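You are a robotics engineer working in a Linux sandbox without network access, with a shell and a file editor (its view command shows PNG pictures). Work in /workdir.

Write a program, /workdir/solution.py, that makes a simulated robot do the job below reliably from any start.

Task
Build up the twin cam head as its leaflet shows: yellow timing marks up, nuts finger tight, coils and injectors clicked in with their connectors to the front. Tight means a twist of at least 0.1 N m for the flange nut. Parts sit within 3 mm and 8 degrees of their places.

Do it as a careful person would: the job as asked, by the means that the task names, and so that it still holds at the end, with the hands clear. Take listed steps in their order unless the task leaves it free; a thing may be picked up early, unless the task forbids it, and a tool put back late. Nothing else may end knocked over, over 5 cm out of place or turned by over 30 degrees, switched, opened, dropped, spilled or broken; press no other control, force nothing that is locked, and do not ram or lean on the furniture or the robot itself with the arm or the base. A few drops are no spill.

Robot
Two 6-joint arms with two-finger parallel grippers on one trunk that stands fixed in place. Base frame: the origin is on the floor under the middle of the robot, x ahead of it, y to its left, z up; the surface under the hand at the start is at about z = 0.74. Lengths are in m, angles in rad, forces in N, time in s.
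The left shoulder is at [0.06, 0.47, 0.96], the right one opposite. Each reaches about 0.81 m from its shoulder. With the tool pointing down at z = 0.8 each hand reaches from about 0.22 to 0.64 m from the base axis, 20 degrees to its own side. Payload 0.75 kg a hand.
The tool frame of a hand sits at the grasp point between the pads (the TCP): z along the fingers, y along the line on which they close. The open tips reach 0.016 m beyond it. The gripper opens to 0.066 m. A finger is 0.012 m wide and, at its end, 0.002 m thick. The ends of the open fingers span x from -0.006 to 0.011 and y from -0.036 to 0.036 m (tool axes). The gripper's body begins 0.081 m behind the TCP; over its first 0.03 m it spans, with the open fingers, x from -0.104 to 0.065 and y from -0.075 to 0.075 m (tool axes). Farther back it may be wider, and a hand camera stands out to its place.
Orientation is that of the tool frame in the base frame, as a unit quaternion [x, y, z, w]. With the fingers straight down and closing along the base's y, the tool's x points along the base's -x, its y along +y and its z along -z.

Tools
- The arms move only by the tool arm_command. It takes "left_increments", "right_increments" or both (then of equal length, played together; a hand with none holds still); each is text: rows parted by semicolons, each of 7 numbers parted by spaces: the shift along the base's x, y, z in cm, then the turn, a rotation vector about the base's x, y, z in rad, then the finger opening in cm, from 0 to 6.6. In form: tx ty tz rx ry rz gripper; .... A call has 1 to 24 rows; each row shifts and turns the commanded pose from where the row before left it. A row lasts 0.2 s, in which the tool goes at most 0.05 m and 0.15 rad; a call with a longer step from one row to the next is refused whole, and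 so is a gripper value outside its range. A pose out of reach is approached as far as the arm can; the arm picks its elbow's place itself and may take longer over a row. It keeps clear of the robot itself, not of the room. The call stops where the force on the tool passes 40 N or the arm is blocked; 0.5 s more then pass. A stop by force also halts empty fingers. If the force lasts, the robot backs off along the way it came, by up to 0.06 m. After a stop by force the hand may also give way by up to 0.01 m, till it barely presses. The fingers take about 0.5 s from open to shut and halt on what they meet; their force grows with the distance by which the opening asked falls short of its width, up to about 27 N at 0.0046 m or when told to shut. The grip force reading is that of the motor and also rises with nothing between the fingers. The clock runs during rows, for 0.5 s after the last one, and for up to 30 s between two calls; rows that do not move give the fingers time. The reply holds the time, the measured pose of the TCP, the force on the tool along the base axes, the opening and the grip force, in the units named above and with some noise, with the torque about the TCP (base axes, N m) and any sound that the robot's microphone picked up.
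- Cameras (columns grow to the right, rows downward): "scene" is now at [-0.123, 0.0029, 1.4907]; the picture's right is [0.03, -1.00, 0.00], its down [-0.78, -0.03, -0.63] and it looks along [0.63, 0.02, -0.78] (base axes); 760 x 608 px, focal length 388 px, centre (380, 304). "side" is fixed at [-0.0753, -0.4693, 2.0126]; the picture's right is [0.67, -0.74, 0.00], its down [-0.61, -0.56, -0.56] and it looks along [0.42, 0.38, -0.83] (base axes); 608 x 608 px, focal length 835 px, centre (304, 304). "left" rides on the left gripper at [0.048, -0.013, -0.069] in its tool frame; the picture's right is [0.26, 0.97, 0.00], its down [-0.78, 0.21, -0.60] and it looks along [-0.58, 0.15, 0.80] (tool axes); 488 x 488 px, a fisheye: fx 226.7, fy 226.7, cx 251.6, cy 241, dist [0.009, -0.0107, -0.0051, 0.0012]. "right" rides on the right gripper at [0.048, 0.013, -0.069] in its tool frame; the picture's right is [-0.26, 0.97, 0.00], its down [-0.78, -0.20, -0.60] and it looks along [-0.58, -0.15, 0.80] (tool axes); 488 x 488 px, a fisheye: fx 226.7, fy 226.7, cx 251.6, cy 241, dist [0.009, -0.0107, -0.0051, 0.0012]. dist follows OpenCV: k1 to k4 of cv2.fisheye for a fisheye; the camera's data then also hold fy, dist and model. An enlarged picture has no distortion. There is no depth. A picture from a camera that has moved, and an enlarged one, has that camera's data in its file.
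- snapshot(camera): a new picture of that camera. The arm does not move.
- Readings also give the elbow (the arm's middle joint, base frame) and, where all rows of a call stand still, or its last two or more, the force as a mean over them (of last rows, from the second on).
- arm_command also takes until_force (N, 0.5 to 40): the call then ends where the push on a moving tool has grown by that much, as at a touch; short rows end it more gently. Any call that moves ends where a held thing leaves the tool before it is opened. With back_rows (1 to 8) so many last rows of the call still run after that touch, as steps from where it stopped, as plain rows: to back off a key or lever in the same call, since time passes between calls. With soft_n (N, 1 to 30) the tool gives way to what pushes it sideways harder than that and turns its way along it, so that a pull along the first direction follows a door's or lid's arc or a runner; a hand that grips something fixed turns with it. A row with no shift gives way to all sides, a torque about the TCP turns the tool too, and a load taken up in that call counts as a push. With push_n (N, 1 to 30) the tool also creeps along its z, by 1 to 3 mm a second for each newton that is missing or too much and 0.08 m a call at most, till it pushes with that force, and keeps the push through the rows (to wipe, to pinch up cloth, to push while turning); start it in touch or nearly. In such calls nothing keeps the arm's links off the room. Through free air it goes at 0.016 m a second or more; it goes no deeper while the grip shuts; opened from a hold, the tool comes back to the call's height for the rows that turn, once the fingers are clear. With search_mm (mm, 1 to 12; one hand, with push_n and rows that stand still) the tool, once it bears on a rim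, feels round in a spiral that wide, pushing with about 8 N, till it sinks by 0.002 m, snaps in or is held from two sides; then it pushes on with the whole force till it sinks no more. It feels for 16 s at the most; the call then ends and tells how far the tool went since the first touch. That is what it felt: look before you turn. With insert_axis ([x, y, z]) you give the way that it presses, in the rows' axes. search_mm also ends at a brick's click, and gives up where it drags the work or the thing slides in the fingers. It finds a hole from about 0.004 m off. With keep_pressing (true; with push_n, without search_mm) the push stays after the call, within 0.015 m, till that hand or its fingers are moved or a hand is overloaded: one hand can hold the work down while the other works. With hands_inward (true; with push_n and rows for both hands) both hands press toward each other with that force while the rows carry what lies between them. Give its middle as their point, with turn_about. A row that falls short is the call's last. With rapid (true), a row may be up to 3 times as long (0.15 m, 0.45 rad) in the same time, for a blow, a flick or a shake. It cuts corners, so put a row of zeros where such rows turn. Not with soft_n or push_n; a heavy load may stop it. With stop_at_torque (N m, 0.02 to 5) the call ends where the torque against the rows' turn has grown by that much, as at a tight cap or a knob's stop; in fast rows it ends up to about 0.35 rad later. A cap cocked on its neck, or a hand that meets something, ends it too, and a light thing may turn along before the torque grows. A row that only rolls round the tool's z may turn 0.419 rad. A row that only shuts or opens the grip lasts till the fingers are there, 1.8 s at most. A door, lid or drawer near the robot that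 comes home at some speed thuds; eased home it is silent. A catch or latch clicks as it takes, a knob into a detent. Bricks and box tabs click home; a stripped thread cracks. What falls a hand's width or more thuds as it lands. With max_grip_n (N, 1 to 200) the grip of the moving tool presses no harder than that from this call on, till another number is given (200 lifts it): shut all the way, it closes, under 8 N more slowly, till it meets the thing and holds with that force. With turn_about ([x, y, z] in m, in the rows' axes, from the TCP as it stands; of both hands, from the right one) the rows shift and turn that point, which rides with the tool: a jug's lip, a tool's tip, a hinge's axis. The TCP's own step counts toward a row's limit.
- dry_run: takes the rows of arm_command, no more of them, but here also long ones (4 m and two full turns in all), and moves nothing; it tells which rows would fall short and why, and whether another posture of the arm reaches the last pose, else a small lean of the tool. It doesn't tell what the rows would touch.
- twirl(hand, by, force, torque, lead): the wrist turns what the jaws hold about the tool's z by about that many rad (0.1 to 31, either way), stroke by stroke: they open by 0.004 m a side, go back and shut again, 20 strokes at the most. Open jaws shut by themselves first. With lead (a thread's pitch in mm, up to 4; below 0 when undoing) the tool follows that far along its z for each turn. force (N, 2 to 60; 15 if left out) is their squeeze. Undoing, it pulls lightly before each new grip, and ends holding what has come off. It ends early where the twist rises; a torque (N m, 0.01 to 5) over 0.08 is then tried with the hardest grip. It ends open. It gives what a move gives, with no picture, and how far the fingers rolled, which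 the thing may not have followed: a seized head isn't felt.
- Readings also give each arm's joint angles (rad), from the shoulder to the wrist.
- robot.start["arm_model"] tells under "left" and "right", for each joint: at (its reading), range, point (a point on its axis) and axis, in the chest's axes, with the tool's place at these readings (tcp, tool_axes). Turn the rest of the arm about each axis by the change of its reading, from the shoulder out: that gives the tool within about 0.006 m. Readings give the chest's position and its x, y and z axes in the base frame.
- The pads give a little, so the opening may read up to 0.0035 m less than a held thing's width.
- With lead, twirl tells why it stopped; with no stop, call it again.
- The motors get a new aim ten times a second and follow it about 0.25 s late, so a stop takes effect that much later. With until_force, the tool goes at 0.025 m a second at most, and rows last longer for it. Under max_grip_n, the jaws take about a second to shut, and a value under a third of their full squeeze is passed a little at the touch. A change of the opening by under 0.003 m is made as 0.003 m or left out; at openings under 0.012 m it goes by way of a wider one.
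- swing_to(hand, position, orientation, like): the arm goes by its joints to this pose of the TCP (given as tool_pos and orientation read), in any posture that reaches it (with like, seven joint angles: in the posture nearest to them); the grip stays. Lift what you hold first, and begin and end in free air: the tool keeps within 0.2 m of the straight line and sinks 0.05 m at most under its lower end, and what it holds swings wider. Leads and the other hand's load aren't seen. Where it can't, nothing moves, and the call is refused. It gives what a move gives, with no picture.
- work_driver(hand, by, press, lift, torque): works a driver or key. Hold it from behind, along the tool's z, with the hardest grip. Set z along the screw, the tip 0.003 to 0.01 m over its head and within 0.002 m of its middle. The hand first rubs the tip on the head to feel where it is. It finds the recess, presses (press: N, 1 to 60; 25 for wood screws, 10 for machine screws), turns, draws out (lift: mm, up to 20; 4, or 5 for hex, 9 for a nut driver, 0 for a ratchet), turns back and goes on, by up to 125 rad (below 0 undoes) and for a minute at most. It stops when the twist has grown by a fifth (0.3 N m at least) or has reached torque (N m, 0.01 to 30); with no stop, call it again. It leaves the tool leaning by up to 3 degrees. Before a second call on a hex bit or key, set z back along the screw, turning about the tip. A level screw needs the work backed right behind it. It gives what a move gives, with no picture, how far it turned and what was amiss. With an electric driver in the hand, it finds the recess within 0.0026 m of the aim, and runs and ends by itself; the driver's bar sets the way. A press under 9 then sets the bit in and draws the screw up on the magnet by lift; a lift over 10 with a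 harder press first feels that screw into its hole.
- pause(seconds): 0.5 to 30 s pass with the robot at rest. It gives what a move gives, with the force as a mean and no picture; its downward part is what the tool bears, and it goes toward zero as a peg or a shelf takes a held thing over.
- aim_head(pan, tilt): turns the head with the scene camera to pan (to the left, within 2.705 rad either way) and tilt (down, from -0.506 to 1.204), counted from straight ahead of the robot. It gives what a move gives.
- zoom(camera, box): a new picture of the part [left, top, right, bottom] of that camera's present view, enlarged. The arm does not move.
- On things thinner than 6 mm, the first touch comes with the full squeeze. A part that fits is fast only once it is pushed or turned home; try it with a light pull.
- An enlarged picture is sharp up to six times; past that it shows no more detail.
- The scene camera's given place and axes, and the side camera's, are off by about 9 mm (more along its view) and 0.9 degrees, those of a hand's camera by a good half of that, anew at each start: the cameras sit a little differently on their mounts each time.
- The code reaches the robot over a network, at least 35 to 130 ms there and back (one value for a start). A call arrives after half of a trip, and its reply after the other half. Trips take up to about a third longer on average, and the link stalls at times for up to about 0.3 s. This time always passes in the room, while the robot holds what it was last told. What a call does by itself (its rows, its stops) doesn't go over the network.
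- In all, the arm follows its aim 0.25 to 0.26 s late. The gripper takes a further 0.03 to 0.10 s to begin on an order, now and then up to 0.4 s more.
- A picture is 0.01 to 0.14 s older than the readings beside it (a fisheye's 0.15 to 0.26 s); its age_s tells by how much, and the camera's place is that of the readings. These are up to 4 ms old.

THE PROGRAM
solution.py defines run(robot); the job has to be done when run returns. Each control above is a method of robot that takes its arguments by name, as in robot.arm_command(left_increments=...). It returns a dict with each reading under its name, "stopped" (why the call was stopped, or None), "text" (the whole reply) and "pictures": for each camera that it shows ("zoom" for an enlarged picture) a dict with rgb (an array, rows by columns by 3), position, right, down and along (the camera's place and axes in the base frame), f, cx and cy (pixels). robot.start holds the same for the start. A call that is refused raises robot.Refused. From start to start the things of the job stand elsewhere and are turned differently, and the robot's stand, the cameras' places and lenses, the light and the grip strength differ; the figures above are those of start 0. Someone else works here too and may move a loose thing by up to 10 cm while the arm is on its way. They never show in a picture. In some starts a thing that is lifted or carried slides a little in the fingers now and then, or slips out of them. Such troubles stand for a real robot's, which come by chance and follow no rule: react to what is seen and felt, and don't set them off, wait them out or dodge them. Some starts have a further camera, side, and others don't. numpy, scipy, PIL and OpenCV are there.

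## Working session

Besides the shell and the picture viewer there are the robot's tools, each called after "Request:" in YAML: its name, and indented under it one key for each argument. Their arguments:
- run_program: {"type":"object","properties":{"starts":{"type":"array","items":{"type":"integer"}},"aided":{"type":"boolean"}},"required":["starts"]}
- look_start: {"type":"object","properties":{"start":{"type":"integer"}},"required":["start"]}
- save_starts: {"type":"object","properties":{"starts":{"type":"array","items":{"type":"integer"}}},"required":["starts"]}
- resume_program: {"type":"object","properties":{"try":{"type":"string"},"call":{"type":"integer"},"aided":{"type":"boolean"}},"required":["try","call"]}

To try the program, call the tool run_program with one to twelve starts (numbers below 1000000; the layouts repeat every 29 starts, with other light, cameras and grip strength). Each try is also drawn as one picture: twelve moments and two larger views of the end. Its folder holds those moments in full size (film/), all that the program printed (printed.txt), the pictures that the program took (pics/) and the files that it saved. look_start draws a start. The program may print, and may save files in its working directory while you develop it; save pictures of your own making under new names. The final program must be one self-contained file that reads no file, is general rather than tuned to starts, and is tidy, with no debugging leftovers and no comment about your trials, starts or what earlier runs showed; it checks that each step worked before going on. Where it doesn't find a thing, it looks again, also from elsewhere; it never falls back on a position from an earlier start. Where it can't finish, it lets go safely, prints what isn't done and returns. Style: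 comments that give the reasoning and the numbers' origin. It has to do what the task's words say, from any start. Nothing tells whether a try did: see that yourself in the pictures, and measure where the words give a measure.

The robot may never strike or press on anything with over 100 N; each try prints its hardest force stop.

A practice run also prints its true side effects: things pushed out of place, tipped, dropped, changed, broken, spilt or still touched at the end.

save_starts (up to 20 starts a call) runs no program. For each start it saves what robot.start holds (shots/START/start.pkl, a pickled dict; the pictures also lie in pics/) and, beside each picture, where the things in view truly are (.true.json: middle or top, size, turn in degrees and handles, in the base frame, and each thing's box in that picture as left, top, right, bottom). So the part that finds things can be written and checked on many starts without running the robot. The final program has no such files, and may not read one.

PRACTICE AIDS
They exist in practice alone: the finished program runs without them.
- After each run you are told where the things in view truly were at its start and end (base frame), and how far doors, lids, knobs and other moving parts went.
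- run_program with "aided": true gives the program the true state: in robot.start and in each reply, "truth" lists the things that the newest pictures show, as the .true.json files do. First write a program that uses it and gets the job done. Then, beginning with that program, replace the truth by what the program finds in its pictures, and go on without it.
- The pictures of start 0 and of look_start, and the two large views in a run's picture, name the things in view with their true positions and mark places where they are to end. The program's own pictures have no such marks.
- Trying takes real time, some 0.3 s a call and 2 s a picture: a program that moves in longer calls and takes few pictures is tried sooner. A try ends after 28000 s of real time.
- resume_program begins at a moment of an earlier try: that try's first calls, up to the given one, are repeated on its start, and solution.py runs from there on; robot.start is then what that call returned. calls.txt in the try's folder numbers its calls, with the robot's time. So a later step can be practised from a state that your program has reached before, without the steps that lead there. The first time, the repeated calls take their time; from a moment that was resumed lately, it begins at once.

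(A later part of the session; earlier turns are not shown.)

```bash
cd /workdir; ls runs | tail -8; grep -v "guess\|sighted\|seam\|lower" runs/081_start83/log.txt | cut -c1-200 | tail -70
```

```text
080_start84
080_start85
080_start86
081_start74
081_start80
081_start82
081_start83
081_start84
 grasp camshaft left merit 0.85 tool [ 0.53 -0.07 -0.85] [ 3.7   1.48 -5.92]
 grasp camshaft left merit 0.90 tool [ 0.52 -0.15 -0.84] [ 3.67  0.96 -5.87]
 grasp camshaft left merit 0.23 tool [ 0.47  0.   -0.88] [ 3.29  2.   -6.18]
 grasp camshaft left merit 0.57 tool [ 0.47 -0.08 -0.88] [ 3.28  1.46 -6.16]
 grasp camshaft left merit 0.79 tool [ 0.46 -0.15 -0.87] [ 3.25  0.92 -6.11]
 grasp camshaft left merit -0.75 tool [ 0.46 -0.15 -0.87] [ 3.25  0.92 -6.11]
 grasp camshaft right merit -1.00 tool [ 0.59  0.   -0.81] [ 4.11  2.   -5.66]
 grasp camshaft left merit -0.75 tool [ 0.46 -0.15 -0.87] [ 3.25  0.92 -6.11]
 grasp camshaft right merit -1.00 tool [ 0.59  0.   -0.81] [ 4.11  2.   -5.66]
 grasp camshaft left merit -0.06 tool [ 0.46 -0.15 -0.87] [ 3.25  0.92 -6.11]
 grasp camshaft right merit -0.31 tool [ 0.59  0.   -0.81] [ 4.11  2.   -5.66]
 grasp camshaft left merit -0.75 tool [ 0.46 -0.15 -0.87] [ 3.25  0.92 -6.11]
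 grasp camshaft left merit -0.06 tool [ 0.46 -0.15 -0.87] [ 3.25  0.92 -6.11]
 grasp camshaft right merit -0.31 tool [ 0.59  0.   -0.81] [ 4.11  2.   -5.66]
 grasp camshaft left merit -0.75 tool [ 0.46 -0.15 -0.87] [ 3.25  0.92 -6.11]
 grasp camshaft left merit -0.75 tool [ 0.46 -0.15 -0.87] [ 3.25  0.92 -6.11]
 grasp camshaft left merit 0.57 tool [ 0.46 -0.15 -0.87] [ 3.25  0.92 -6.11]
 grasp camshaft right merit 0.35 tool [ 0.59  0.   -0.81] [ 4.11  2.   -5.66]
 grasp camshaft right merit 0.35 tool [ 0.59  0.   -0.81] [ 4.11  2.   -5.66]
 grasp camshaft left merit 0.64 tool [ 0.59  0.   -0.81] [ 4.11  2.   -5.66]
 grasp camshaft left merit 0.82 tool [ 0.47  0.   -0.88] [ 3.29  2.   -6.18]
   SHORT
  [v062]  look camshaft marks 0.72 part 0.76 0.76 [ 0.82  0.18  1.08 -0.2  -3.8  -0.33] hand [ 0.05 -0.07 -0.12 -0.05 -0.05  0.01]
   SHORT
   SHORT
  at [-18.65  -3.83  31.39   0.87   4.88   0.84]
TROUBLE the fingers do not get to the camshaft ('v063', array([310.,  91., 768.]), [(array([309.,  94., 761.]), 6, -69.0), (array([550., 130., 850.]), 1, -90.0)])
===== fit_camshaft [ 45.  -0. 110.] attempt 13 t 899.7 call 439
   changed camshaft [319.28  82.29 768.35] 0.90
== checkpoint case443 call 443
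   [site451]   trials 0.78 0.37 0.38 0.00 0.00 0.00 0.52 0.00 0.00 0.64 0.66 0.63 0.66 0.10 0.00 0.10 0.00 0.10
  [v064]   site [318.51  89.93 754.  ] 58 -> 0.78 [319.02  82.13 767.71] lean 5
  FOUND camshaft 0.78 False [319.02  82.13 767.28] z [ 0.02 -0.07  1.  ] ('v065', array([309.,  91., 767.]), [(array([309.,  94., 761.]), 6, -69.0), (array([550., 130., 850.]), 1, -90.0)])
 grasp camshaft left merit 0.90 tool [ 0.64  0.   -0.77] [ 4.5   2.   -5.36]
 grasp camshaft left merit 0.90 tool [ 0.64  0.   -0.77] [ 4.5   2.   -5.36]
 grasp camshaft left merit 0.90 tool [ 0.64 -0.07 -0.76] [ 4.49  1.53 -5.35]
 grasp camshaft left merit 0.78 tool [ 0.64 -0.13 -0.76] [ 4.46  1.06 -5.31]
 grasp camshaft left merit 0.90 tool [ 0.59  0.   -0.81] [ 4.11  2.   -5.66]
 grasp camshaft left merit 0.90 tool [ 0.59 -0.07 -0.81] [ 4.1   1.51 -5.65]
 grasp camshaft left merit 0.90 tool [ 0.58 -0.14 -0.8 ] [ 4.07  1.01 -5.61]
 grasp camshaft left merit 0.63 tool [ 0.53  0.   -0.85] [ 3.71  2.   -5.94]
 grasp camshaft left merit 0.85 tool [ 0.53 -0.07 -0.85] [ 3.7   1.48 -5.92]
 grasp camshaft left merit 0.90 tool [ 0.52 -0.15 -0.84] [ 3.67  0.96 -5.87]
 grasp camshaft left merit 0.23 tool [ 0.47  0.   -0.88] [ 3.29  2.   -6.18]
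 grasp camshaft left merit 0.57 tool [ 0.47 -0.08 -0.88] [ 3.28  1.46 -6.16]
 grasp camshaft left merit 0.79 tool [ 0.46 -0.15 -0.87] [ 3.25  0.92 -6.11]
 grasp camshaft left merit -0.75 tool [ 0.46 -0.15 -0.87] [ 3.25  0.92 -6.11]
 grasp camshaft right merit -1.00 tool [ 0.59  0.   -0.81] [ 4.11  2.   -5.66]
 grasp camshaft left merit -0.75 tool [ 0.46 -0.15 -0.87] [ 3.25  0.92 -6.11]
 grasp camshaft right merit -1.00 tool [ 0.59  0.   -0.81] [ 4.11  2.   -5.66]
 grasp camshaft left merit -0.06 tool [ 0.46 -0.15 -0.87] [ 3.25  0.92 -6.11]
 grasp camshaft right merit -0.31 tool [ 0.59  0.   -0.81] [ 4.11  2.   -5.66]
 grasp camshaft left merit -0.75 tool [ 0.46 -0.15 -0.87] [ 3.25  0.92 -6.11]
 grasp camshaft left merit -0.06 tool [ 0.46 -0.15 -0.87] [ 3.25  0.92 -6.11]
 grasp camshaft right merit -0.31 tool [ 0.59  0.   -0.81] [ 4.11  2.   -5.66]
 grasp camshaft left merit -0.75 tool [ 0.46 -0.15 -0.87] [ 3.25  0.92 -6.11]
 grasp camshaft left merit -0.75 tool [ 0.46 -0.15 -0.87] [ 3.25  0.92 -6.11]
 grasp camshaft left merit 0.57 tool [ 0.46 -0.15 -0.87] [ 3.25  0.92 -6.11]
 grasp camshaft right merit 0.35 tool [ 0.59  0.   -0.81] [ 4.11  2.   -5.66]
 grasp camshaft right merit 0.35 tool [ 0.59  0.   -0.81] [ 4.11  2.   -5.66]
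 grasp camshaft left merit 0.64 tool [ 0.59  0.   -0.81] [ 4.11  2.   -5.66]
 grasp camshaft left merit 0.82 tool [ 0.47  0.   -0.88] [ 3.29  2.   -6.18]
   SHORT
  [v066]  look camshaft marks 0.71 part 0.78 0.78 [ 0.74 -0.05  1.02 -0.12 -4.   -0.23] hand [ 0.02 -0.05 -0.2  -0.04 -0.06  0.01]
   SHORT
   SHORT
  at [-20.11  -4.28  32.47   1.25   5.25   0.45]
TROUBLE the fingers do not get to the camshaft ('v067', array([310.,  91., 768.]), [(array([309.,  94., 761.]), 6, -69.0), (array([550., 130., 850.]), 1, -90.0)])
FAILED 9 the camshaft could not be fitted
PEAK MB 277 cpu 300.908593
```

```bash
cd /workdir; grep -n "def free_spot" -A45 src/i_cell.py; diff old/src_080/i_cell.py src/i_cell.py; for f in src/*.py; do diff -q $f old/src_080/$(basename $f); done
```

```text
76:    def free_spot(self, arm, part):
77-        """The roomiest spot for the part on the bench.  From the right hand it is about equally near both shoulders,
78-        and both hands must be able to have it there; from the left hand it is near its own, where it tilts the farthest."""
79-        middle = np.array((340, 0) if arm is self.right else (390, 340))
80-        spots = middle + sorted(itertools.product(range(-60, 81, 20), range(-80, 81, 20)), key=np.linalg.norm)
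81-        points, others, best = skin(Body("", part.staged(), part.shape)), self.others(part), (-np.inf, middle)
82-        rooms = [clearance(points + (*spot, 0), others, 45, bench=False) for spot in spots]
83-        for room, spot in sorted(zip(rooms, spots), key=lambda option: -option[0]):
84-            merit = min(room / 50, 0.3)
85-            for hand, grasps, margin in ((self.left, part.apt, 0.1), (self.right, part.fetch, 0)):
86-                if arm is self.right and part.fetch and merit > best[0]:
87-                    merit = min(merit, self.best_grasp(hand, part, [part.staged(spot)], grasps)[1] - margin)
88-            best = max(best, (merit, spot), key=lambda option: option[0])
89-        return best[1]
90-
91-    def resting(self, arm, part, grasp, spot, limit=np.inf):
92-        """How to put down a part in this grasp: as nearly upright as the hand can, or else on its side with its top
93-        away from the arm, whence it is the easiest to right.  Returns the degrees still amiss, and the pose."""
94-        keel, options = part.keel(grasp), []
95-        for lean, sign, off in itertools.product(part.leans, (1, -1), range(-180, 180, 20)):
96-            if part.waists and lean > 45:
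97-                yaw, amiss = arm.kinematics.bearing(np.r_[spot, 0]) + np.pi * (sign < 0), lean + 0.3 * abs(off)
98-            else:
99-                yaw, amiss = part.stage_yaw + yaw_of(keel), lean + 0.45 * abs(wrap(off, 360 / len(part.turns)))
100-            if (lean or sign > 0) and amiss < limit:
101-                T = turn((yaw + off * DEG) * Z) @ turn(part.pitch * X) @ turn(sign * lean * DEG * Y) @ inv(keel)
102-                options.append((amiss, T))
103-        best = (limit, None)
104-        for amiss, T in sorted(options, key=lambda option: option[0]):
105-            if amiss < best[0] and (T @ grasp)[2, 2] < -0.5:
106-                T = part.on_bench(T, spot)
107-                merit = self.merit_at(arm, part, T, grasp, part.narrow * (lean_of(T) > 0.3))
108-                if part.length and merit > 0.08:        # the hand leaves a long part along its fingers
109-                    gone = apply(T @ grasp @ shift(z=-55), hand_points(arm, part.opening))
110-                    amiss += 40 * (clearance(gone, self.others(part)) < 3)
111-                if merit > 0.08:
112-                    best = min(best, (amiss + 50 * max(0, 0.6 - merit), T), key=lambda option: option[0])
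113-        return best
114-
115-    def approach(self, arm, part, grasp, opening):
116-        """The least merit on the way into this grasp, at that opening."""
117-        least = 1.0
118-        for back in (0, 12, 28, 50):
119-            if least > 0:
120-                least = min(least, self.merit_at(arm, part, part.T, inv(part.T) @ backed(part.T @ grasp, back), opening - 1.5, 0))
121-        return least
77,78c77,78
<         """A spot on the bench with room for the part: from the right hand about equally near both shoulders,
<         from the left hand near its own, where it tilts the farthest either way."""
---
>         """The roomiest spot for the part on the bench.  From the right hand it is about equally near both shoulders,
>         and both hands must be able to have it there; from the left hand it is near its own, where it tilts the farthest."""
80,82c80,89
<         spots = sorted(itertools.product(range(-60, 81, 20), range(-80, 81, 20)), key=np.linalg.norm)
<         points, others = skin(Body("", part.on_bench(turn(part.stage_yaw * Z)), part.shape)), self.others(part)
<         return max(middle + spots, key=lambda spot: clearance(points + (*spot, 0), others, 45, bench=False))
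---
>         spots = middle + sorted(itertools.product(range(-60, 81, 20), range(-80, 81, 20)), key=np.linalg.norm)
>         points, others, best = skin(Body("", part.staged(), part.shape)), self.others(part), (-np.inf, middle)
>         rooms = [clearance(points + (*spot, 0), others, 45, bench=False) for spot in spots]
>         for room, spot in sorted(zip(rooms, spots), key=lambda option: -option[0]):
>             merit = min(room / 50, 0.3)
>             for hand, grasps, margin in ((self.left, part.apt, 0.1), (self.right, part.fetch, 0)):
>                 if arm is self.right and part.fetch and merit > best[0]:
>                     merit = min(merit, self.best_grasp(hand, part, [part.staged(spot)], grasps)[1] - margin)
>             best = max(best, (merit, spot), key=lambda option: option[0])
>         return best[1]
359a367
>         part.apt = [grasp for grasp in grasps if self.best_grasp(self.left, part, places, [grasp])[1] > enough + 0.15]
363c371
<             spot = part.on_bench(turn(part.stage_yaw * Z) @ turn(part.pitch * X), self.free_spot(self.right, part))
---
>             spot = part.staged(self.free_spot(self.right, part))
Files src/h_parts.py and old/src_080/h_parts.py differ
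Files src/i_cell.py and old/src_080/i_cell.py differ
```

```bash
cd /workdir; grep -v "guess\|sighted\|seam\|lower\| grasp \|trials\|checkpoint" runs/081_start83/log.txt | cut -c1-180 | head -90
```

```text
level head 0.85 [606.43 111.4  740.    -0.    -0.    -0.85]
level tray 0.88 [567.34 390.62 740.    -0.     0.    -0.85]
level stand 0.88 [670.99 389.35 740.    -0.    -0.    -0.84]
level cradle 0.89 [ 656.55 -198.99  740.     -0.      0.     -0.8 ]
found bridge [ 558.83 -132.59  740.     -0.     -0.    -87.78]
found bridge [382.11 -12.84 740.    -0.     0.    59.61]
found nut [ 551.24 -268.78  740.     -0.      0.    -14.04]
found nut [ 468.19 -130.48  740.     -0.      0.    -15.01]
found nut [ 487.33 -184.72  740.     -0.      0.     23.33]
found nut [ 427.71 -185.54  740.     -0.      0.     15.59]
band 154.31602 224.04295
band 237.5964 130.51343
mount 0.96
sight 0.87 [ 14.41 -10.08  -0.64   0.01   1.21  -2.68]
sight 0.8 [ 2.26  1.84  0.06  0.39 -0.19  0.27]
sight 0.8 [-0.17 -0.65  0.29  0.03 -0.12 -0.02]
mount 0.99
sight 0.8 [  8.85 -13.     3.94   0.93   0.77  -1.19]
sight 0.81 [-0.05 -0.27 -1.29  0.13  0.71  0.42]
sight 0.72 [ 0.08  1.5   1.22  0.22 -0.01  0.16]
===== fit_camshaft [-45.   0. 110.] attempt 0 t 69.4 call 42
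  [v001]  look camshaft marks 0.78 part 0.73 0.73 [-0.35  0.17  0.45  0.08  1.89 -0.21] hand [ 0.    0.   -0.    0.01 -0.01 -0.  ]
  at [-0.94  0.81 -0.47  0.12 -0.46 -0.32]
  grip 20.4 [-0.48  0.76 -0.04  0.01 -0.69 -0.2 ] 32.7
  lifted [ 0.06  1.17 23.99  0.21  7.21 -0.02] [-6.  -3.7 -8.3] t 89.3 call 55
 put down camshaft 9 [320.    78.36 759.93] lean 4 tool [ 0.6   0.05 -0.8 ]
  [v002]  look camshaft marks 0.76 part 0.73 0.73 [-0.1   0.29  0.31 -0.19 -0.53 -0.08] hand [ 0.29 -0.08 -0.45  0.04 -0.12  0.04]
   changed camshaft [325.65  84.86 767.28] 0.68
  [v003]  spot camshaft 0.74 [-8.87  0.92 -0.15 -0.09 -0.41  1.41]
  [v004]  look camshaft marks 0.66 part 0.77 0.77 [ 0.25  0.19  0.49 -0.39 -9.02 -0.05] hand [ 0.24 -0.49 -0.47  0.13 -0.08  0.14]
 righting camshaft left -6 64 33 merit 0.94 tool [-0.05  0.06 -1.  ] closing [ 1.    0.03 -0.04] at [-1.46  2.   -6.85] lean 10
  [v005]  look camshaft marks None part 0.78 0.78 [-0.09  0.45 -0.07  0.05 -1.23 -0.01] hand [0. 0. 0. 0. 0. 0.]
  at [ 0.58 -0.13 -0.04  0.77  0.51 -0.12]
  grip 20.4 [ 0.26 -0.23  0.    0.93  0.37 -0.01] 32.0
  lifted [ 0.11 -0.71 24.97  1.16  0.66 -0.06] [ -0.4  -0.4 -11.4] t 152.6 call 88
 put down camshaft 0 [390.   338.36 759.93] lean 4 tool [-0.21  0.08 -0.97]
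  [v006]  look camshaft marks 0.67 part 0.78 0.78 [ 0.05 -0.09  0.09 -0.19  0.27 -0.02] hand [ 0.06 -0.01 -0.02  0.    0.01  0.  ]
   changed camshaft [390.65 340.91 767.28] 0.75
  [v007]  spot camshaft 0.84 [ 0.16 -0.06 -0.05  0.05  0.46 -0.05]
  [v008]  look camshaft marks 0.75 part 0.76 0.76 [ 0.38 -0.06  0.06 -0.14  0.53 -0.1 ] hand [-0.05 -0.03  0.01  0.03  0.    0.01]
  at [-0.03  0.68  0.86 -0.38 -0.19  0.79]
  grip 20.7 [-0.15  0.97  0.78 -0.12 -0.02  0.72] 32.3
  lifted [ 0.08  1.85 25.11  0.09  0.02  0.91] [  4.6  -3.9 -11.1] t 196.2 call 114
  [v009]  look camshaft marks 0.8 part 0.72 0.72 [-0.22 -0.11  0.19 -0.22 -0.25  0.22] hand [ 0.01  0.   -0.02 -0.01  0.    0.  ]
  [v010]  look camshaft marks 0.8 part 0.74 0.74 [-0.07 -0.07 -0.39 -0.15  1.9   0.  ] hand [ 0.    0.01  0.   -0.   -0.    0.  ]
  SEATED? camshaft [-0.08 -0.07 -0.39 -0.13  1.9   0.  ]
===== fit_camshaft [ 45.  -0. 110.] attempt 0 t 231.4 call 132
   changed tappet [537.75 313.25 755.14] 0.10
  [v011]  look camshaft marks 0.87 part 0.78 0.78 [ 0.21  0.59 -0.51  0.23  1.46 -0.22] hand [ 0.09 -0.46  0.78 -0.22 -0.01  0.05]
  at [ 0.84 -0.38  0.05 -0.02 -0.57 -0.03]
  grip 20.4 [ 0.46 -0.31 -0.83 -0.09 -0.57 -0.14] 31.8
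  lifted [ 3.69  1.21 30.42 -0.39  1.71  0.03] [-12.1  -6.3  -6.6] t 251.7 call 146
 put down camshaft 9 [320.56  78.46 759.93] lean 4 tool [ 0.54  0.25 -0.8 ]
  [v012]  look camshaft marks 0.69 part 0.72 0.72 [ 0.03  0.01  0.11 -0.13 -0.09  0.01] hand [ 0.25  0.07 -0.09  0.   -0.02  0.01]
   changed camshaft [322.8   83.09 767.28] 0.88
  [v013]  spot camshaft 0.74 [-3.4  -1.03  0.13 -0.69  1.25 -0.2 ]
   SHORT
  [v014]  look camshaft marks 0.72 part 0.79 0.79 [ 0.56  0.3   0.56  0.04 -5.29 -0.05] hand [ 0.12 -0.12 -0.05 -0.07 -0.04  0.02]
   SHORT
   SHORT
  at [-17.78  -4.1   28.75  -1.53   5.11   0.09]
TROUBLE the fingers do not get to the camshaft ('v015', array([310.,  91., 768.]), [(array([309.,  94., 761.]), 6, -69.0), (array([550., 130., 850.]), 1, -90.0)])
===== fit_camshaft [ 45.  -0. 110.] attempt 1 t 310.2 call 175
   changed camshaft [319.38  82.37 767.95] 0.89
  [v016]   site [318.51  89.93 754.  ] 58 -> 0.79 [319.03  82.07 767.57] lean 5
  FOUND camshaft 0.79 False [319.03  82.07 767.28] z [ 0.02 -0.07  1.  ] ('v017', array([309.,  91., 767.]), [(array([309.,  94., 761.]), 6, -69.0), (array([550., 130., 850.]), 1, 
   SHORT
  [v018]  look camshaft marks 0.72 part 0.78 0.78 [ 0.73  0.01  1.11 -0.23 -4.13 -0.27] hand [ 0.08 -0.08 -0.2  -0.05 -0.07  0.01]
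   SHORT
   SHORT
  at [-18.88  -3.11  26.99   0.82   5.65   0.55]
TROUBLE the fingers do not get to the camshaft ('v019', array([310.,  91., 768.]), [(array([309.,  94., 761.]), 6, -69.0), (array([550., 130., 850.]), 1, -90.0)])
===== fit_camshaft [ 45.  -0. 110.] attempt 2 t 362.3 call 197
   changed camshaft [319.25  82.12 768.36] 0.90
  [v020]   site [318.51  89.93 754.  ] 58 -> 0.79 [319.09  82.12 767.48] lean 5
  FOUND camshaft 0.79 False [319.09  82.12 767.28] z [ 0.02 -0.07  1.  ] ('v021', array([309.,  91., 767.]), [(array([309.,  94., 761.]), 6, -69.0), (array([550., 130., 850.]), 1, 
   SHORT
  [v022]  look camshaft marks 0.73 part 0.75 0.75 [ 0.8  -0.05  0.82 -0.23 -3.76 -0.26] hand [ 0.1  -0.07 -0.16 -0.04 -0.05  0.02]
   SHORT
   SHORT
  at [-17.93  -4.01  31.47   1.1    4.82   0.61]
TROUBLE the fingers do not get to the camshaft ('v023', array([310.,  91., 768.]), [(array([309.,  94., 761.]), 6, -69.0), (array([550., 130., 850.]), 1, -90.0)])
===== fit_camshaft [ 45.  -0. 110.] attempt 3 t 414.1 call 219
   changed camshaft [319.43  82.17 768.08] 0.90
  [v024]   site [318.05  89.9  754.  ] 58 -> 0.78 [318.98  82.11 767.77] lean 5
  FOUND camshaft 0.78 False [318.98  82.11 767.28] z [ 0.02 -0.07  1.  ] ('v025', array([309.,  91., 767.]), [(array([309.,  94., 761.]), 6, -69.0), (array([550., 130., 850.]), 1, 
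   SHORT
  [v026]  look camshaft marks 0.73 part 0.80 0.80 [ 0.72 -0.07  1.21 -0.19 -3.86 -0.25] hand [ 0.09 -0.09 -0.17 -0.06 -0.07  0.02]
   SHORT
   SHORT
```

```bash
cd /workdir; grep  "=====\|TROUBLE\|FOUND\|put\|rest\|DONE\|FAILED" runs/081_start80/log.txt | cut -c1-160 | head -50; sed -n 122,400p src/i_cell.py
```

```text
===== fit_camshaft [-45.  -0. 110.] attempt 0 t 68.4 call 42
 put down camshaft 2 [420.    78.36 759.93] lean 4 tool [ 0.6   0.13 -0.79]
TROUBLE the camshaft does not go in ('v010', array([551., 126., 887.]), [(array([551., 128., 879.]), 37, -92.0), (array([ 683., -180.,  773.]), 0, -90.0)])
===== fit_camshaft [-45.  -0. 110.] attempt 1 t 247.1 call 147
TROUBLE the camshaft does not go in ('v016', array([550., 125., 888.]), [(array([550., 128., 881.]), 46, -91.0), (array([ 683., -180.,  773.]), 0, -90.0)])
===== fit_camshaft [-45.  -0. 110.] attempt 2 t 337.6 call 201
 put down camshaft 0 [390.   338.36 759.93] lean 4 tool [ 0.66  0.37 -0.65]
===== fit_camshaft [ 45.   0. 110.] attempt 0 t 426.5 call 249
 put down camshaft 0 [420.    78.36 759.93] lean 4 tool [ 0.59  0.2  -0.78]
===== fit_bridge [  0. -95. 110.] attempt 0 t 543.4 call 313
 put down bridge 0 [340.   0. 740.] lean 0 tool [-0.   -0.01 -1.  ]

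    def righting_move(self, part):
        """The arm, the grasp and the opening that get a part the farthest towards where the left hand can take it.
        In a tight place that counts less than a safe grasp, and after a miss it tries one that is unlike that."""
        grasps = [g for g in part.righting_grasps() if (part.T @ g)[2, 2] < -0.55 and abs((part.T @ g)[2, 1]) < 0.72]
        best, options = (np.inf, None, None), []
        for arm, grasp in itertools.product((self.left, self.right), grasps):
            merit = self.approach(arm, part, grasp, part.narrow)
            if merit > 0.05:
                risk = 150 * max(0, 0.55 - merit) + 30 * (part.T @ grasp)[2, 1] ** 2
                risk += sum(40 / (1 + np.sum((difference(part.T @ grasp, T) / np.repeat((20, 0.3), 3)) ** 2)) for T in part.tried)
                options.append((risk - 2 * np.clip(apply(inv(grasp), part.middle) @ -Z, 0, 3), arm, grasp))
        spots = {arm: self.free_spot(arm, part) for arm in (self.left, self.right)}
        for risk, arm, grasp in sorted(options, key=lambda option: option[0]):
            if risk < best[0]:
                amiss, T = self.resting(arm, part, grasp, spots[arm], best[0] - risk)
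                if T is not None and np.linalg.norm(difference(T, part.T) / np.repeat((30, 0.3), 3)) > 1:
                    best = (risk + amiss, arm, grasp)
        _, arm, grasp = best
        if arm is None:
            raise Trouble(f"no hand can get at the {part.name}")
        log(' righting', part.name, arm.side, '%.0f' % best[0], len(grasps), len(options), 'merit %.2f' % self.approach(arm, part, grasp, part.narrow), 'tool', (part.T @ grasp)[:3, 2], 'closing', (part.T @ grasp)[:3, 1], 'at', grasp[:3, 3], 'lean %.0f' % (lean_of(part.T) / DEG))
        return arm, grasp, max((part.opening, part.narrow), key=lambda opening: self.approach(arm, part, grasp, opening))

    # -- looking

    def look(self, arm, part, doubts):
        """Find the hand and the part anew in the hand's pictures.  Returns how well the part shows."""
        marks = [b for b in self.marks if b is not part]
        wide = arm.snapshot()
        sighted = sight(arm, marks, wide)
        span = 2 * wide.f * (part.reach + 22) / np.linalg.norm(part.centre - arm.camera.world[:3, 3])
        views = [wide] + ([arm.zoom(wide, wide.project(part.centre), span)] if span < 300 else [])
        obstacles, believed, hand = arm.fingers + self.others(), part.T, arm.hand.T
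        doubts = as_covariance(doubts)
        if not sighted and part is not arm.held:        # then the part takes up the hand's error too
            doubts = doubts + level_doubts(part.T, 2, 0)
        tie, doubts = likeliest(views[-1], part, doubts, obstacles)
        free = {part: doubts} | ({arm.hand: arm.calibration.doubt(arm.q) * 4} if sighted else {})
        fit = Fit(views, marks * bool(sighted) + [part], free, obstacles, (2, 1.5, 1, 1), {part: tie})
        show(fit, part.name)
        quality = fit.quality([part], views[-1])
        log('  look', part.name, 'marks', sighted and round(fit.quality(marks), 2), 'part %.2f %.2f' % (quality, fit.quality([part])), six(to_six(inv(believed) @ part.T)), 'hand', six(difference(arm.hand.T, hand)))
        if quality < 0.35:
            part.T = believed
        if sighted:
            arm.seen(fit.covariance[arm.hand])
        return quality

    def discover(self, tiles, part, others):
        """Look all over the bench for a part that stands on it, and tell whether there is one."""
        plans = [Plan(view, middle, 330, np.clip(part.reach / 18, 1.2, 3)) for view, middle in tiles]
        return locate(plans, [part], part.stances, others, self.allowed) > part.plain - 0.1

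    def spot(self, part):
        """Check with the scene camera that the part is about where it was, and make its place exact."""
        view, believed, others = self.scene.view(part.centre, part.reach + 60), part.T, self.others(part)
        doubts = level_doubts(part.T, 3, max(part.lying[5], 0.02) * (part.lying[5] > 0.001), 0.3)
        doubts += as_covariance((0, 0, 0, *part.lying[3:5], 0))
        cast_about([view], [part], part, doubts, others, blurs=(6, 3, 2), tries=1500)
        fit = Fit([view], [part], {part: doubts}, others, (4, 2.5, 1.5, 1, 1), {part: believed})
        show(fit, 'spot_' + part.name)
        log('  spot', part.name, '%.2f' % fit.quality(), six(difference(part.T, believed)))
        if fit.quality() < part.plain:
            part.T = believed
        return fit.quality() >= part.plain

    def find(self, wanted):
        """Make sure of a part's place, and of those of the other waiting parts wherever the picture has changed."""
        self.park(self.left, self.right)
        overview, waiting = self.scene.overview(), [part for part in self.parts() if not part.placed]
        changes = {before: Change(before, overview) for before in {part.before for part in waiting}}
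        for part in waiting:
            share = np.mean(changes[part.before].at(skin(part)) > 12)
            if share > 0.1: log('   changed', part.name, part.centre, '%.2f' % share)
            if share > 0.4 or (part is wanted and part not in self.marks):
                part.fallen = part.fallen or part.misses > 0 or not self.spot(part)
            if not part.fallen and np.linalg.norm(part.centre - part.origin) < 4:
                part.before = overview
        dump_case(self, wanted, overview)     # DEV
        for part in sorted(waiting, key=lambda part: -part.reach):
            if part.fallen:
                self.search(part, changes[part.before])
        if wanted.fallen:
            raise Trouble(f"the {wanted.name} is nowhere to be seen")

    def sites(self, part, change, others):
        """Points near which the part may be, and how near: on the lines of sight along which something has changed,
        wherever these pass just over a surface; where something like it stands; and below where it was last seen."""
        def surfaces(line):
            line = line[(gaps(line, others) < 16) & (gaps(line, others) > 0)]
            while len(line):
                yield line[0]
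                line = line[line[:, 2] > line[0, 2] + part.rise + 12]

        last, eye, heights = part.centre, self.scene.camera.T[:3, 3], BENCH + np.arange(14, 160, 4)
        found = [(130, last, 20)]
        for pixel, half in change.patches():
            line = draw_to(change.view.on_level(pixel, BENCH), eye, heights)
            emptied = np.linalg.norm(draw_to(line[0], eye, part.origin[2]) - part.origin) < half
            for k, point in enumerate(surfaces(line[~hidden(line, eye, others)])):
                if self.allowed(point) and half < 250:
                    unlikely = np.linalg.norm((point - last)[:2]) + 100 * (emptied + k + (half < 0.5 * part.reach))
                    found.append((unlikely, point, abs(half - 0.7 * part.reach) + 15))
        yield from [site[1:] for site in sorted(found, key=lambda site: site[0])[:6]]
        self.park(self.left, self.right)
        if part.stances and self.discover(self.scene.tiles(), part, others):
            yield part.centre, 15
        below = np.array([(*last[:2], z) for z in heights])
        yield from [(point, 120) for point in surfaces(below) if point[2] > BENCH + 40][:1] + [(below[0], 140)]

    def views_of(self, middle, reach, others):
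        """The scene camera's view of all within that reach of a point, and two from a hand, from other sides."""
        def worth(hand):
            eye = apply(hand, arm.camera.T[:3, 3])
            apart = min(np.linalg.norm(unit(eye - middle) - unit(view.camera.T[:3, 3] - middle)) for view in views)
            return min(apart, 0.8) - np.mean(hidden(ring, eye, others))

        def keep(view):
            view.camera = Body("camera", view.camera.world)
            views.append(view)

        self.park(self.left, self.right)
        views, arm, far = [], self.left if middle[1] > 0 else self.right, np.clip(2.2 * reach, 200, 320)
        keep(self.scene.view(middle, reach + 30))
        ring = np.vstack([polygon(middle, radius, 8) for radius in (0.2 * reach, 0.5 * reach)])
        # The point is to show a little beyond the fingertips, where the open fingers hide the least.
        back = shift(*far * np.array((0.2, 0, -1)) - arm.camera.T[:3, 3])
        hands = [pose(middle, aim(arm.kinematics.bearing(middle) + turned * DEG, tilt * DEG)) @ back
                 for turned in range(-100, 101, 20) for tilt in (-25, -10, 5, 15, 25, 35, 45)]
        hands = [T for T in hands
                 if self.merit(arm, T, 66, others, 0) > 0.25 and clearance(apply(T, hand_points(arm, 66)), others) > 15]
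        for _ in range(2 * bool(hands)):
            arm.opening = 66
            travel(arm, max(hands, key=worth), others)
            wide = arm.snapshot()
            if fit := sight(arm, self.marks, wide):
                arm.seen(fit.covariance[arm.hand])
            span = 2 * wide.f * (reach + 10) / far      # beyond 235 px a zoom shows less than the fisheye
            keep(arm.zoom(wide, wide.project(middle), span) if span < 235 else wide)
        return views

    def search(self, part, change):
        """Look for a part that has fallen or is not where it was."""
        self.mark(part, False)
        others = self.others(*[b for b in self.parts() if b.fallen])
        best = last = Trial(0, 0, part.T)
        for middle, loose in self.sites(part, change, others):
            views, part.T = self.views_of(middle, loose + part.reach, others), last.T
            dump_site(self, part, views, middle, loose)     # DEV
            if len(views) > 1:
                trial = recognise(views, part, middle, loose, others)
                part.T = trial.T; show(Fit(views, [part], {}, others, (1,)), 'find_' + part.name)     # DEV
                log('   site', middle, '%.0f' % loose, '-> %.2f' % trial.quality, part.centre, 'lean %.0f' % (lean_of(part.T) / DEG))
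                best = max(best, trial, key=lambda trial: trial.quality)
            if best.quality > part.plain + 0.05:
                break
        part.fallen = best.quality < part.plain - 0.1
        part.T = last.T if part.fallen else best.T
        part.settle(others)
        log('  not found' if part.fallen else '  FOUND', part.name, '%.2f' % best.quality, part.askew, part.centre, 'z', part.T[:3, 2], truth_of(self, part))

    # -- picking and placing

    def pick(self, arm, part, grasp, opening):
        """Take the part in this grasp and lift it clear, unless a close look shows that it lies otherwise."""
        self.mark(part, False)
        arm.opening, planned = opening, part.T @ grasp
        part.tried += (planned,)
        travel(arm, backed(planned, 28), self.others())
        if self.look(arm, part, part.doubts()) < 0.4 and not part.misses:       # after a miss, three views have just shown it
            raise Trouble(f"the {part.name} is not where it was")
        goal = part.T @ grasp
        if np.linalg.norm(difference(goal, planned) / np.repeat((8, 8 * DEG), 3)) > 1:
            part.tried = part.tried[:-1]
            return
        arm.go(backed(goal, 14), pace=8)
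        arm.sink(np.zeros(3), goal[:3, 3], 1.3, back=unit(backed(goal, 1)[:3, 3] - goal[:3, 3]), tries=7)
        log('  at', six(difference(arm.hand.T, goal)))
        if np.linalg.norm(difference(arm.hand.T, goal)[:3]) > max(3.5, part.widths[0] / 5 * (not part.ready)):
            self.let_go(arm, opening)
            raise Trouble(f"the fingers do not get to the {part.name}")
        arm.grip(0)
        log('  grip %.1f' % arm.width, six(difference(arm.hand.T, goal)), arm.reply[arm.side + '_grip_force'])
        if not min(part.widths) - 3.5 < arm.width < max(part.widths) + 1.5:     # the pads give up to 3.5 mm
            self.let_go(arm, opening)
            raise Trouble(f"the fingers missed the {part.name}")
        part.home, part.misses, part.tried = part.T, 0, ()
        part.attach(arm.hand)
        part.T[1, 3] -= apply(part.T, grasp[:3, 3])[1]      # the fingers centre what they hold
        arm.held = part
        if part.weight:
            arm.bear(part.weight)
        arm.go(shift(z=25) @ arm.hand.T, pace=8, free=False)
        log('  lifted', six(difference(arm.hand.T, goal)), arm.force, 't', arm.reply['t'], 'call', self.robot.n)

    def let_go(self, arm, opening, lengthwise=False):
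        """Open the fingers and draw them back: upwards, or along their length where something overhangs them."""
        part, arm.held = arm.held, None
        if part:
            if part.weight:
                arm.bear(0)
            part.attach(None)
        arm.grip(opening)
        arm.go(within_reach(arm, arm.hand.T @ shift(z=-55) if lengthwise else backed(arm.hand.T, 28)), pace=10)

    def set_down(self, arm, T):
        """Lower the held part to that pose on the bench, till it bears."""
        part = arm.held
        travel(arm, shift(z=14) @ T @ inv(part.T), self.others())
        self.look(arm, part, part.gripped)
        arm.go(shift(z=10) @ T @ inv(part.T), pace=8)
        stalls = 0
        for _ in range(9):
            height = part.world[2, 3] - T[2, 3]
            arm.slide(part.T[:3, 3], (0, 0, -np.clip(height - 3, 3, 6)), upright=1, free=False)
            log('   lower', six(difference(part.world, T)), arm.force[2])
            stalls = stalls + 1 if part.world[2, 3] - T[2, 3] > height - 0.8 else 0
            if stalls > (height > 4):       # higher up, one stall may be the joints' friction
                break
        if part.world[2, 3] - T[2, 3] > 9:      # the lowest thing, a nut, is 13 mm high
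            self.things.append(Body("something", pose((*part.centre[:2], BENCH)), lump_shape()))
            raise Trouble(f"something is in the way of the {part.name}")

    def put_down(self, arm):
        """Put what the hand holds on the bench, as nearly upright as it can."""
        part = arm.held
        if part.weight > 3:     # the shoulder can lift that much only nearer to itself
            arm.go(shift(x=min(0, 480 - part.centre[0]), z=10) @ arm.hand.T, pace=10)
        amiss, T = self.resting(arm, part, inv(part.T), self.free_spot(arm, part))
        if arm is self.left and part.fetch and amiss > 10:      # a flat grasp does better where the right hand leaves things
            farther = self.resting(arm, part, inv(part.T), self.free_spot(self.right, part), min(amiss - 10, 40))[1]
            T = T if farther is None else farther
        if T is None:
            raise Trouble(f"there is no way to put the {part.name} down")
        log(' put down', part.name, '%.0f' % amiss, T[:3, 3], 'lean %.0f' % (lean_of(T) / DEG), 'tool', (T @ inv(part.T))[:3, 2])
        self.set_down(arm, T)
        T = pose((*part.world[:2, 3], T[2, 3]), T[:3, :3])
        self.let_go(arm, part.narrow if lean_of(T) > 0.3 else part.opening, lengthwise=bool(part.length))
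        part.T, part.askew, part.fallen = T, False, lean_of(T) > 8 * DEG or bool(part.length)      # a tall one may topple

    def take(self, part, places, grasps):
        """Get the part into the left hand, in a grasp that will also do at those places.  Where it can't, the
        right hand fetches the part, or a hand puts it down in a better way."""
        enough = min(self.best_grasp(self.left, part, places, grasps)[1], 0.45) - 0.25     # some seats are tight in any grasp
        part.apt = [grasp for grasp in grasps if self.best_grasp(self.left, part, places, [grasp])[1] > enough + 0.15]
        for moves in range(8):
            if part is self.left.held:
                return
            spot = part.staged(self.free_spot(self.right, part))
            fetch, fetch_merit = self.best_grasp(self.right, part, [part.T, spot], part.fetch)
            grasp, merit = self.best_grasp(self.left, part, [part.T, *places], grasps)
            # Rather than stretch for it, have it moved.
            least = 0.1 if moves or not part.fetch else 0.6 if fetch_merit > 0 else 0.3
            if merit > enough and self.best_grasp(self.left, part, [part.T], grasps)[1] > least:
                part.T = self.best_turn(self.left, part, part.T, grasp)[0]
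                self.park(self.right)
                part.ready = True
                self.pick(self.left, part, grasp, part.opening)
                continue
            if fetch_merit > 0:
                arm, grasp, opening = self.right, fetch, part.opening
                part.T = self.best_turn(arm, part, part.T, grasp)[0]
            else:
                arm, grasp, opening = self.righting_move(part)
            self.park(self.right if arm is self.left else self.left)
            part.ready = False
            self.pick(arm, part, grasp, opening)
            if arm.held:
                self.put_down(arm)
                self.find(part)
        raise Trouble(f"no hand can get at the {part.name}")

    def enter(self, arm, points, rims, depth, within):
        """Lower these points of the held part through these rims, that deep.  A part that stops
        short is lifted out again: pushing on would only skid it or wedge it."""
        local = apply(arm.held.T, points)
        arm.sink(local, rims, within, above=1.8)
        misses = np.reshape(rims - apply(arm.hand.T, local), (-1, 3))
```

```bash
cd /workdir; ls runs/081_start83; sed -n 160,176p runs/081_start83/calls.txt | cut -c1-420; grep -n "SHORT" src/*.py logwrap.py exp/base.py; sed -n 1,75p src/i_cell.py
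```

```text
calls.txt
ck_case179.pkl
ck_case201.pkl
ck_case223.pkl
ck_case245.pkl
ck_case267.pkl
ck_case289.pkl
ck_case311.pkl
ck_case333.pkl
ck_case355.pkl
ck_case377.pkl
ck_case399.pkl
ck_case421.pkl
ck_case443.pkl
ck_s08.pkl
film
film.png
log.pkl
log.txt
pics
printed.txt
site187.pkl
site209.pkl
site231.pkl
site253.pkl
site275.pkl
site297.pkl
site319.pkl
site341.pkl
site363.pkl
site385.pkl
site407.pkl
site429.pkl
site451.pkl
solution.py
v001_camshaft.jpg
v002_camshaft.jpg
v003_spot_camshaft.jpg
v004_camshaft.jpg
v005_camshaft.jpg
v006_camshaft.jpg
v007_spot_camshaft.jpg
v008_camshaft.jpg
v009_camshaft.jpg
v010_camshaft.jpg
v011_camshaft.jpg
v012_camshaft.jpg
v013_spot_camshaft.jpg
v014_camshaft.jpg
v015_trouble.jpg
v016_find_camshaft.jpg
v017_trouble.jpg
v018_camshaft.jpg
v019_trouble.jpg
v020_find_camshaft.jpg
v021_trouble.jpg
v022_camshaft.jpg
v023_trouble.jpg
v024_find_camshaft.jpg
v025_trouble.jpg
v026_camshaft.jpg
v027_trouble.jpg
v028_find_camshaft.jpg
v029_trouble.jpg
v030_camshaft.jpg
v031_trouble.jpg
v032_find_camshaft.jpg
v033_trouble.jpg
v034_camshaft.jpg
v035_trouble.jpg
v036_find_camshaft.jpg
v037_trouble.jpg
v038_camshaft.jpg
v039_trouble.jpg
v040_find_camshaft.jpg
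v041_trouble.jpg
v042_camshaft.jpg
v043_trouble.jpg
v044_find_camshaft.jpg
v045_trouble.jpg
v046_camshaft.jpg
v047_trouble.jpg
v048_find_camshaft.jpg
v049_trouble.jpg
v050_camshaft.jpg
v051_trouble.jpg
v052_find_camshaft.jpg
v053_trouble.jpg
v054_camshaft.jpg
v055_trouble.jpg
v056_find_camshaft.jpg
v057_trouble.jpg
v058_camshaft.jpg
v059_trouble.jpg
v060_find_camshaft.jpg
v061_trouble.jpg
v062_camshaft.jpg
v063_trouble.jpg
v064_find_camshaft.jpg
v065_trouble.jpg
v066_camshaft.jpg
v067_trouble.jpg
v068_end.jpg
160 285.8 s arm_command
161 291.7 s arm_command
162 295.5 s arm_command
163 295.6 s zoom
164 295.7 s zoom
165 295.8 s zoom
166 296.0 s zoom
167 302.6 s arm_command
168 303.4 s arm_command
169 304.6 s pause
170 304.7 s snapshot
171 306.1 s arm_command
172 306.9 s arm_command
173 308.1 s arm_command
174 310.2 s arm_command
175 310.3 s snapshot
176 315.8 s arm_command
src/e_arm.py:220:            log('   SHORT')


# ---------------------------------------------------------------- handling

def backed(hand, by):
    """The hand drawn back from a grasp: upwards as far as the fingers' faces let it."""
    return shift(*by * unit(Z - hand[2, 1] * hand[:3, 1])) @ hand


class Cell:
    """The two arms, the scene camera and all that is known to stand on the bench."""

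    def __init__(self, robot):
        self.robot = robot
        self.left, self.right = Arm(robot, "left"), Arm(robot, "right")
        self.setbacks = (Trouble, robot.Refused, ValueError)        # the last from a fit that has nothing to go by
        self.scene = None
        self.things = []        # everything that a hand must keep clear of
        self.marks = []         # those of them whose places are sure enough to steer by

    def others(self, *parts):
        return [b for b in self.things if b not in parts and b.parent is None]

    def parts(self):
        return [b for b in self.things if isinstance(b, Part)]

    def mark(self, part, sure):
        self.marks = [b for b in self.marks if b is not part] + [part] * sure

    def park(self, *arms):
        """To the side, where the arm hides nothing of the kit and is out of the other's way."""
        for arm in arms:
            side = 1 if arm is self.left else -1
            goal = pose((270, 30 + side * 590, 980), aim(0))
            if np.linalg.norm(difference(goal, arm.hand.T)[:3]) > 40:
                travel(arm, goal, self.others())

    # -- choosing poses

    def merit(self, arm, hand, opening, obstacles, rise=30):
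        """1 for a pose that is easy to reach and has 4 mm of room, less for a worse one.  The hand comes from above,
        so its body must not end up under anything, such as a sprocket."""
        askew = abs(wrap(arm.kinematics.bearing(hand[:3, 3]) - azimuth_of(hand)))
        if askew > 140 * DEG:
            return -9.0
        least = min(ease(arm, shift(z=z) @ hand) for z in {0, rise})
        if least > 0:
            points = apply(hand, hand_points(arm, opening))
            low = points[((points - hand[:3, 3]) @ hand[:3, 2] < -75) & (points[:, 2] < BENCH + 130)]
            room = clearance(np.vstack([points, *(low + z * Z for z in (25, 50, 75))]), obstacles, 4) / 4
            least = least * room if room > 0 else room
        return least - 0.1 * askew * abs(least)

    def merit_at(self, arm, part, T, grasp, opening=None, rise=30):
        near = [b for b in self.others(part) if np.linalg.norm(b.T[:3, 3] - T[:3, 3]) < 330]
        return self.merit(arm, T @ grasp, opening or part.opening - 3, near + [Body("", T, part.shape)], rise)

    def best_turn(self, arm, part, T, grasp):
        """The best of the ways to have the part at T in this grasp, and its merit."""
        merits = [self.merit_at(arm, part, T @ S, grasp) for S in part.turns]
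        return T @ part.turns[np.argmax(merits)], max(merits)

    def best_grasp(self, arm, part, places, grasps):
        """The grasp that serves best at all these places of the part; earlier ones are preferred."""
        best, choice = -np.inf, None
        for k, grasp in enumerate(grasps):
            worst = np.inf
            for T in places:
                if worst > best:
                    worst = min(worst, self.best_turn(arm, part, T, grasp)[1] - 0.15 * k / len(grasps))
            if worst > best:
                best, choice = worst, grasp
        if grasps: log(' grasp', part.name, arm.side, 'merit %.2f' % best, 'tool', choice[:3, 2], choice[:3, 3])
        return choice, best
```

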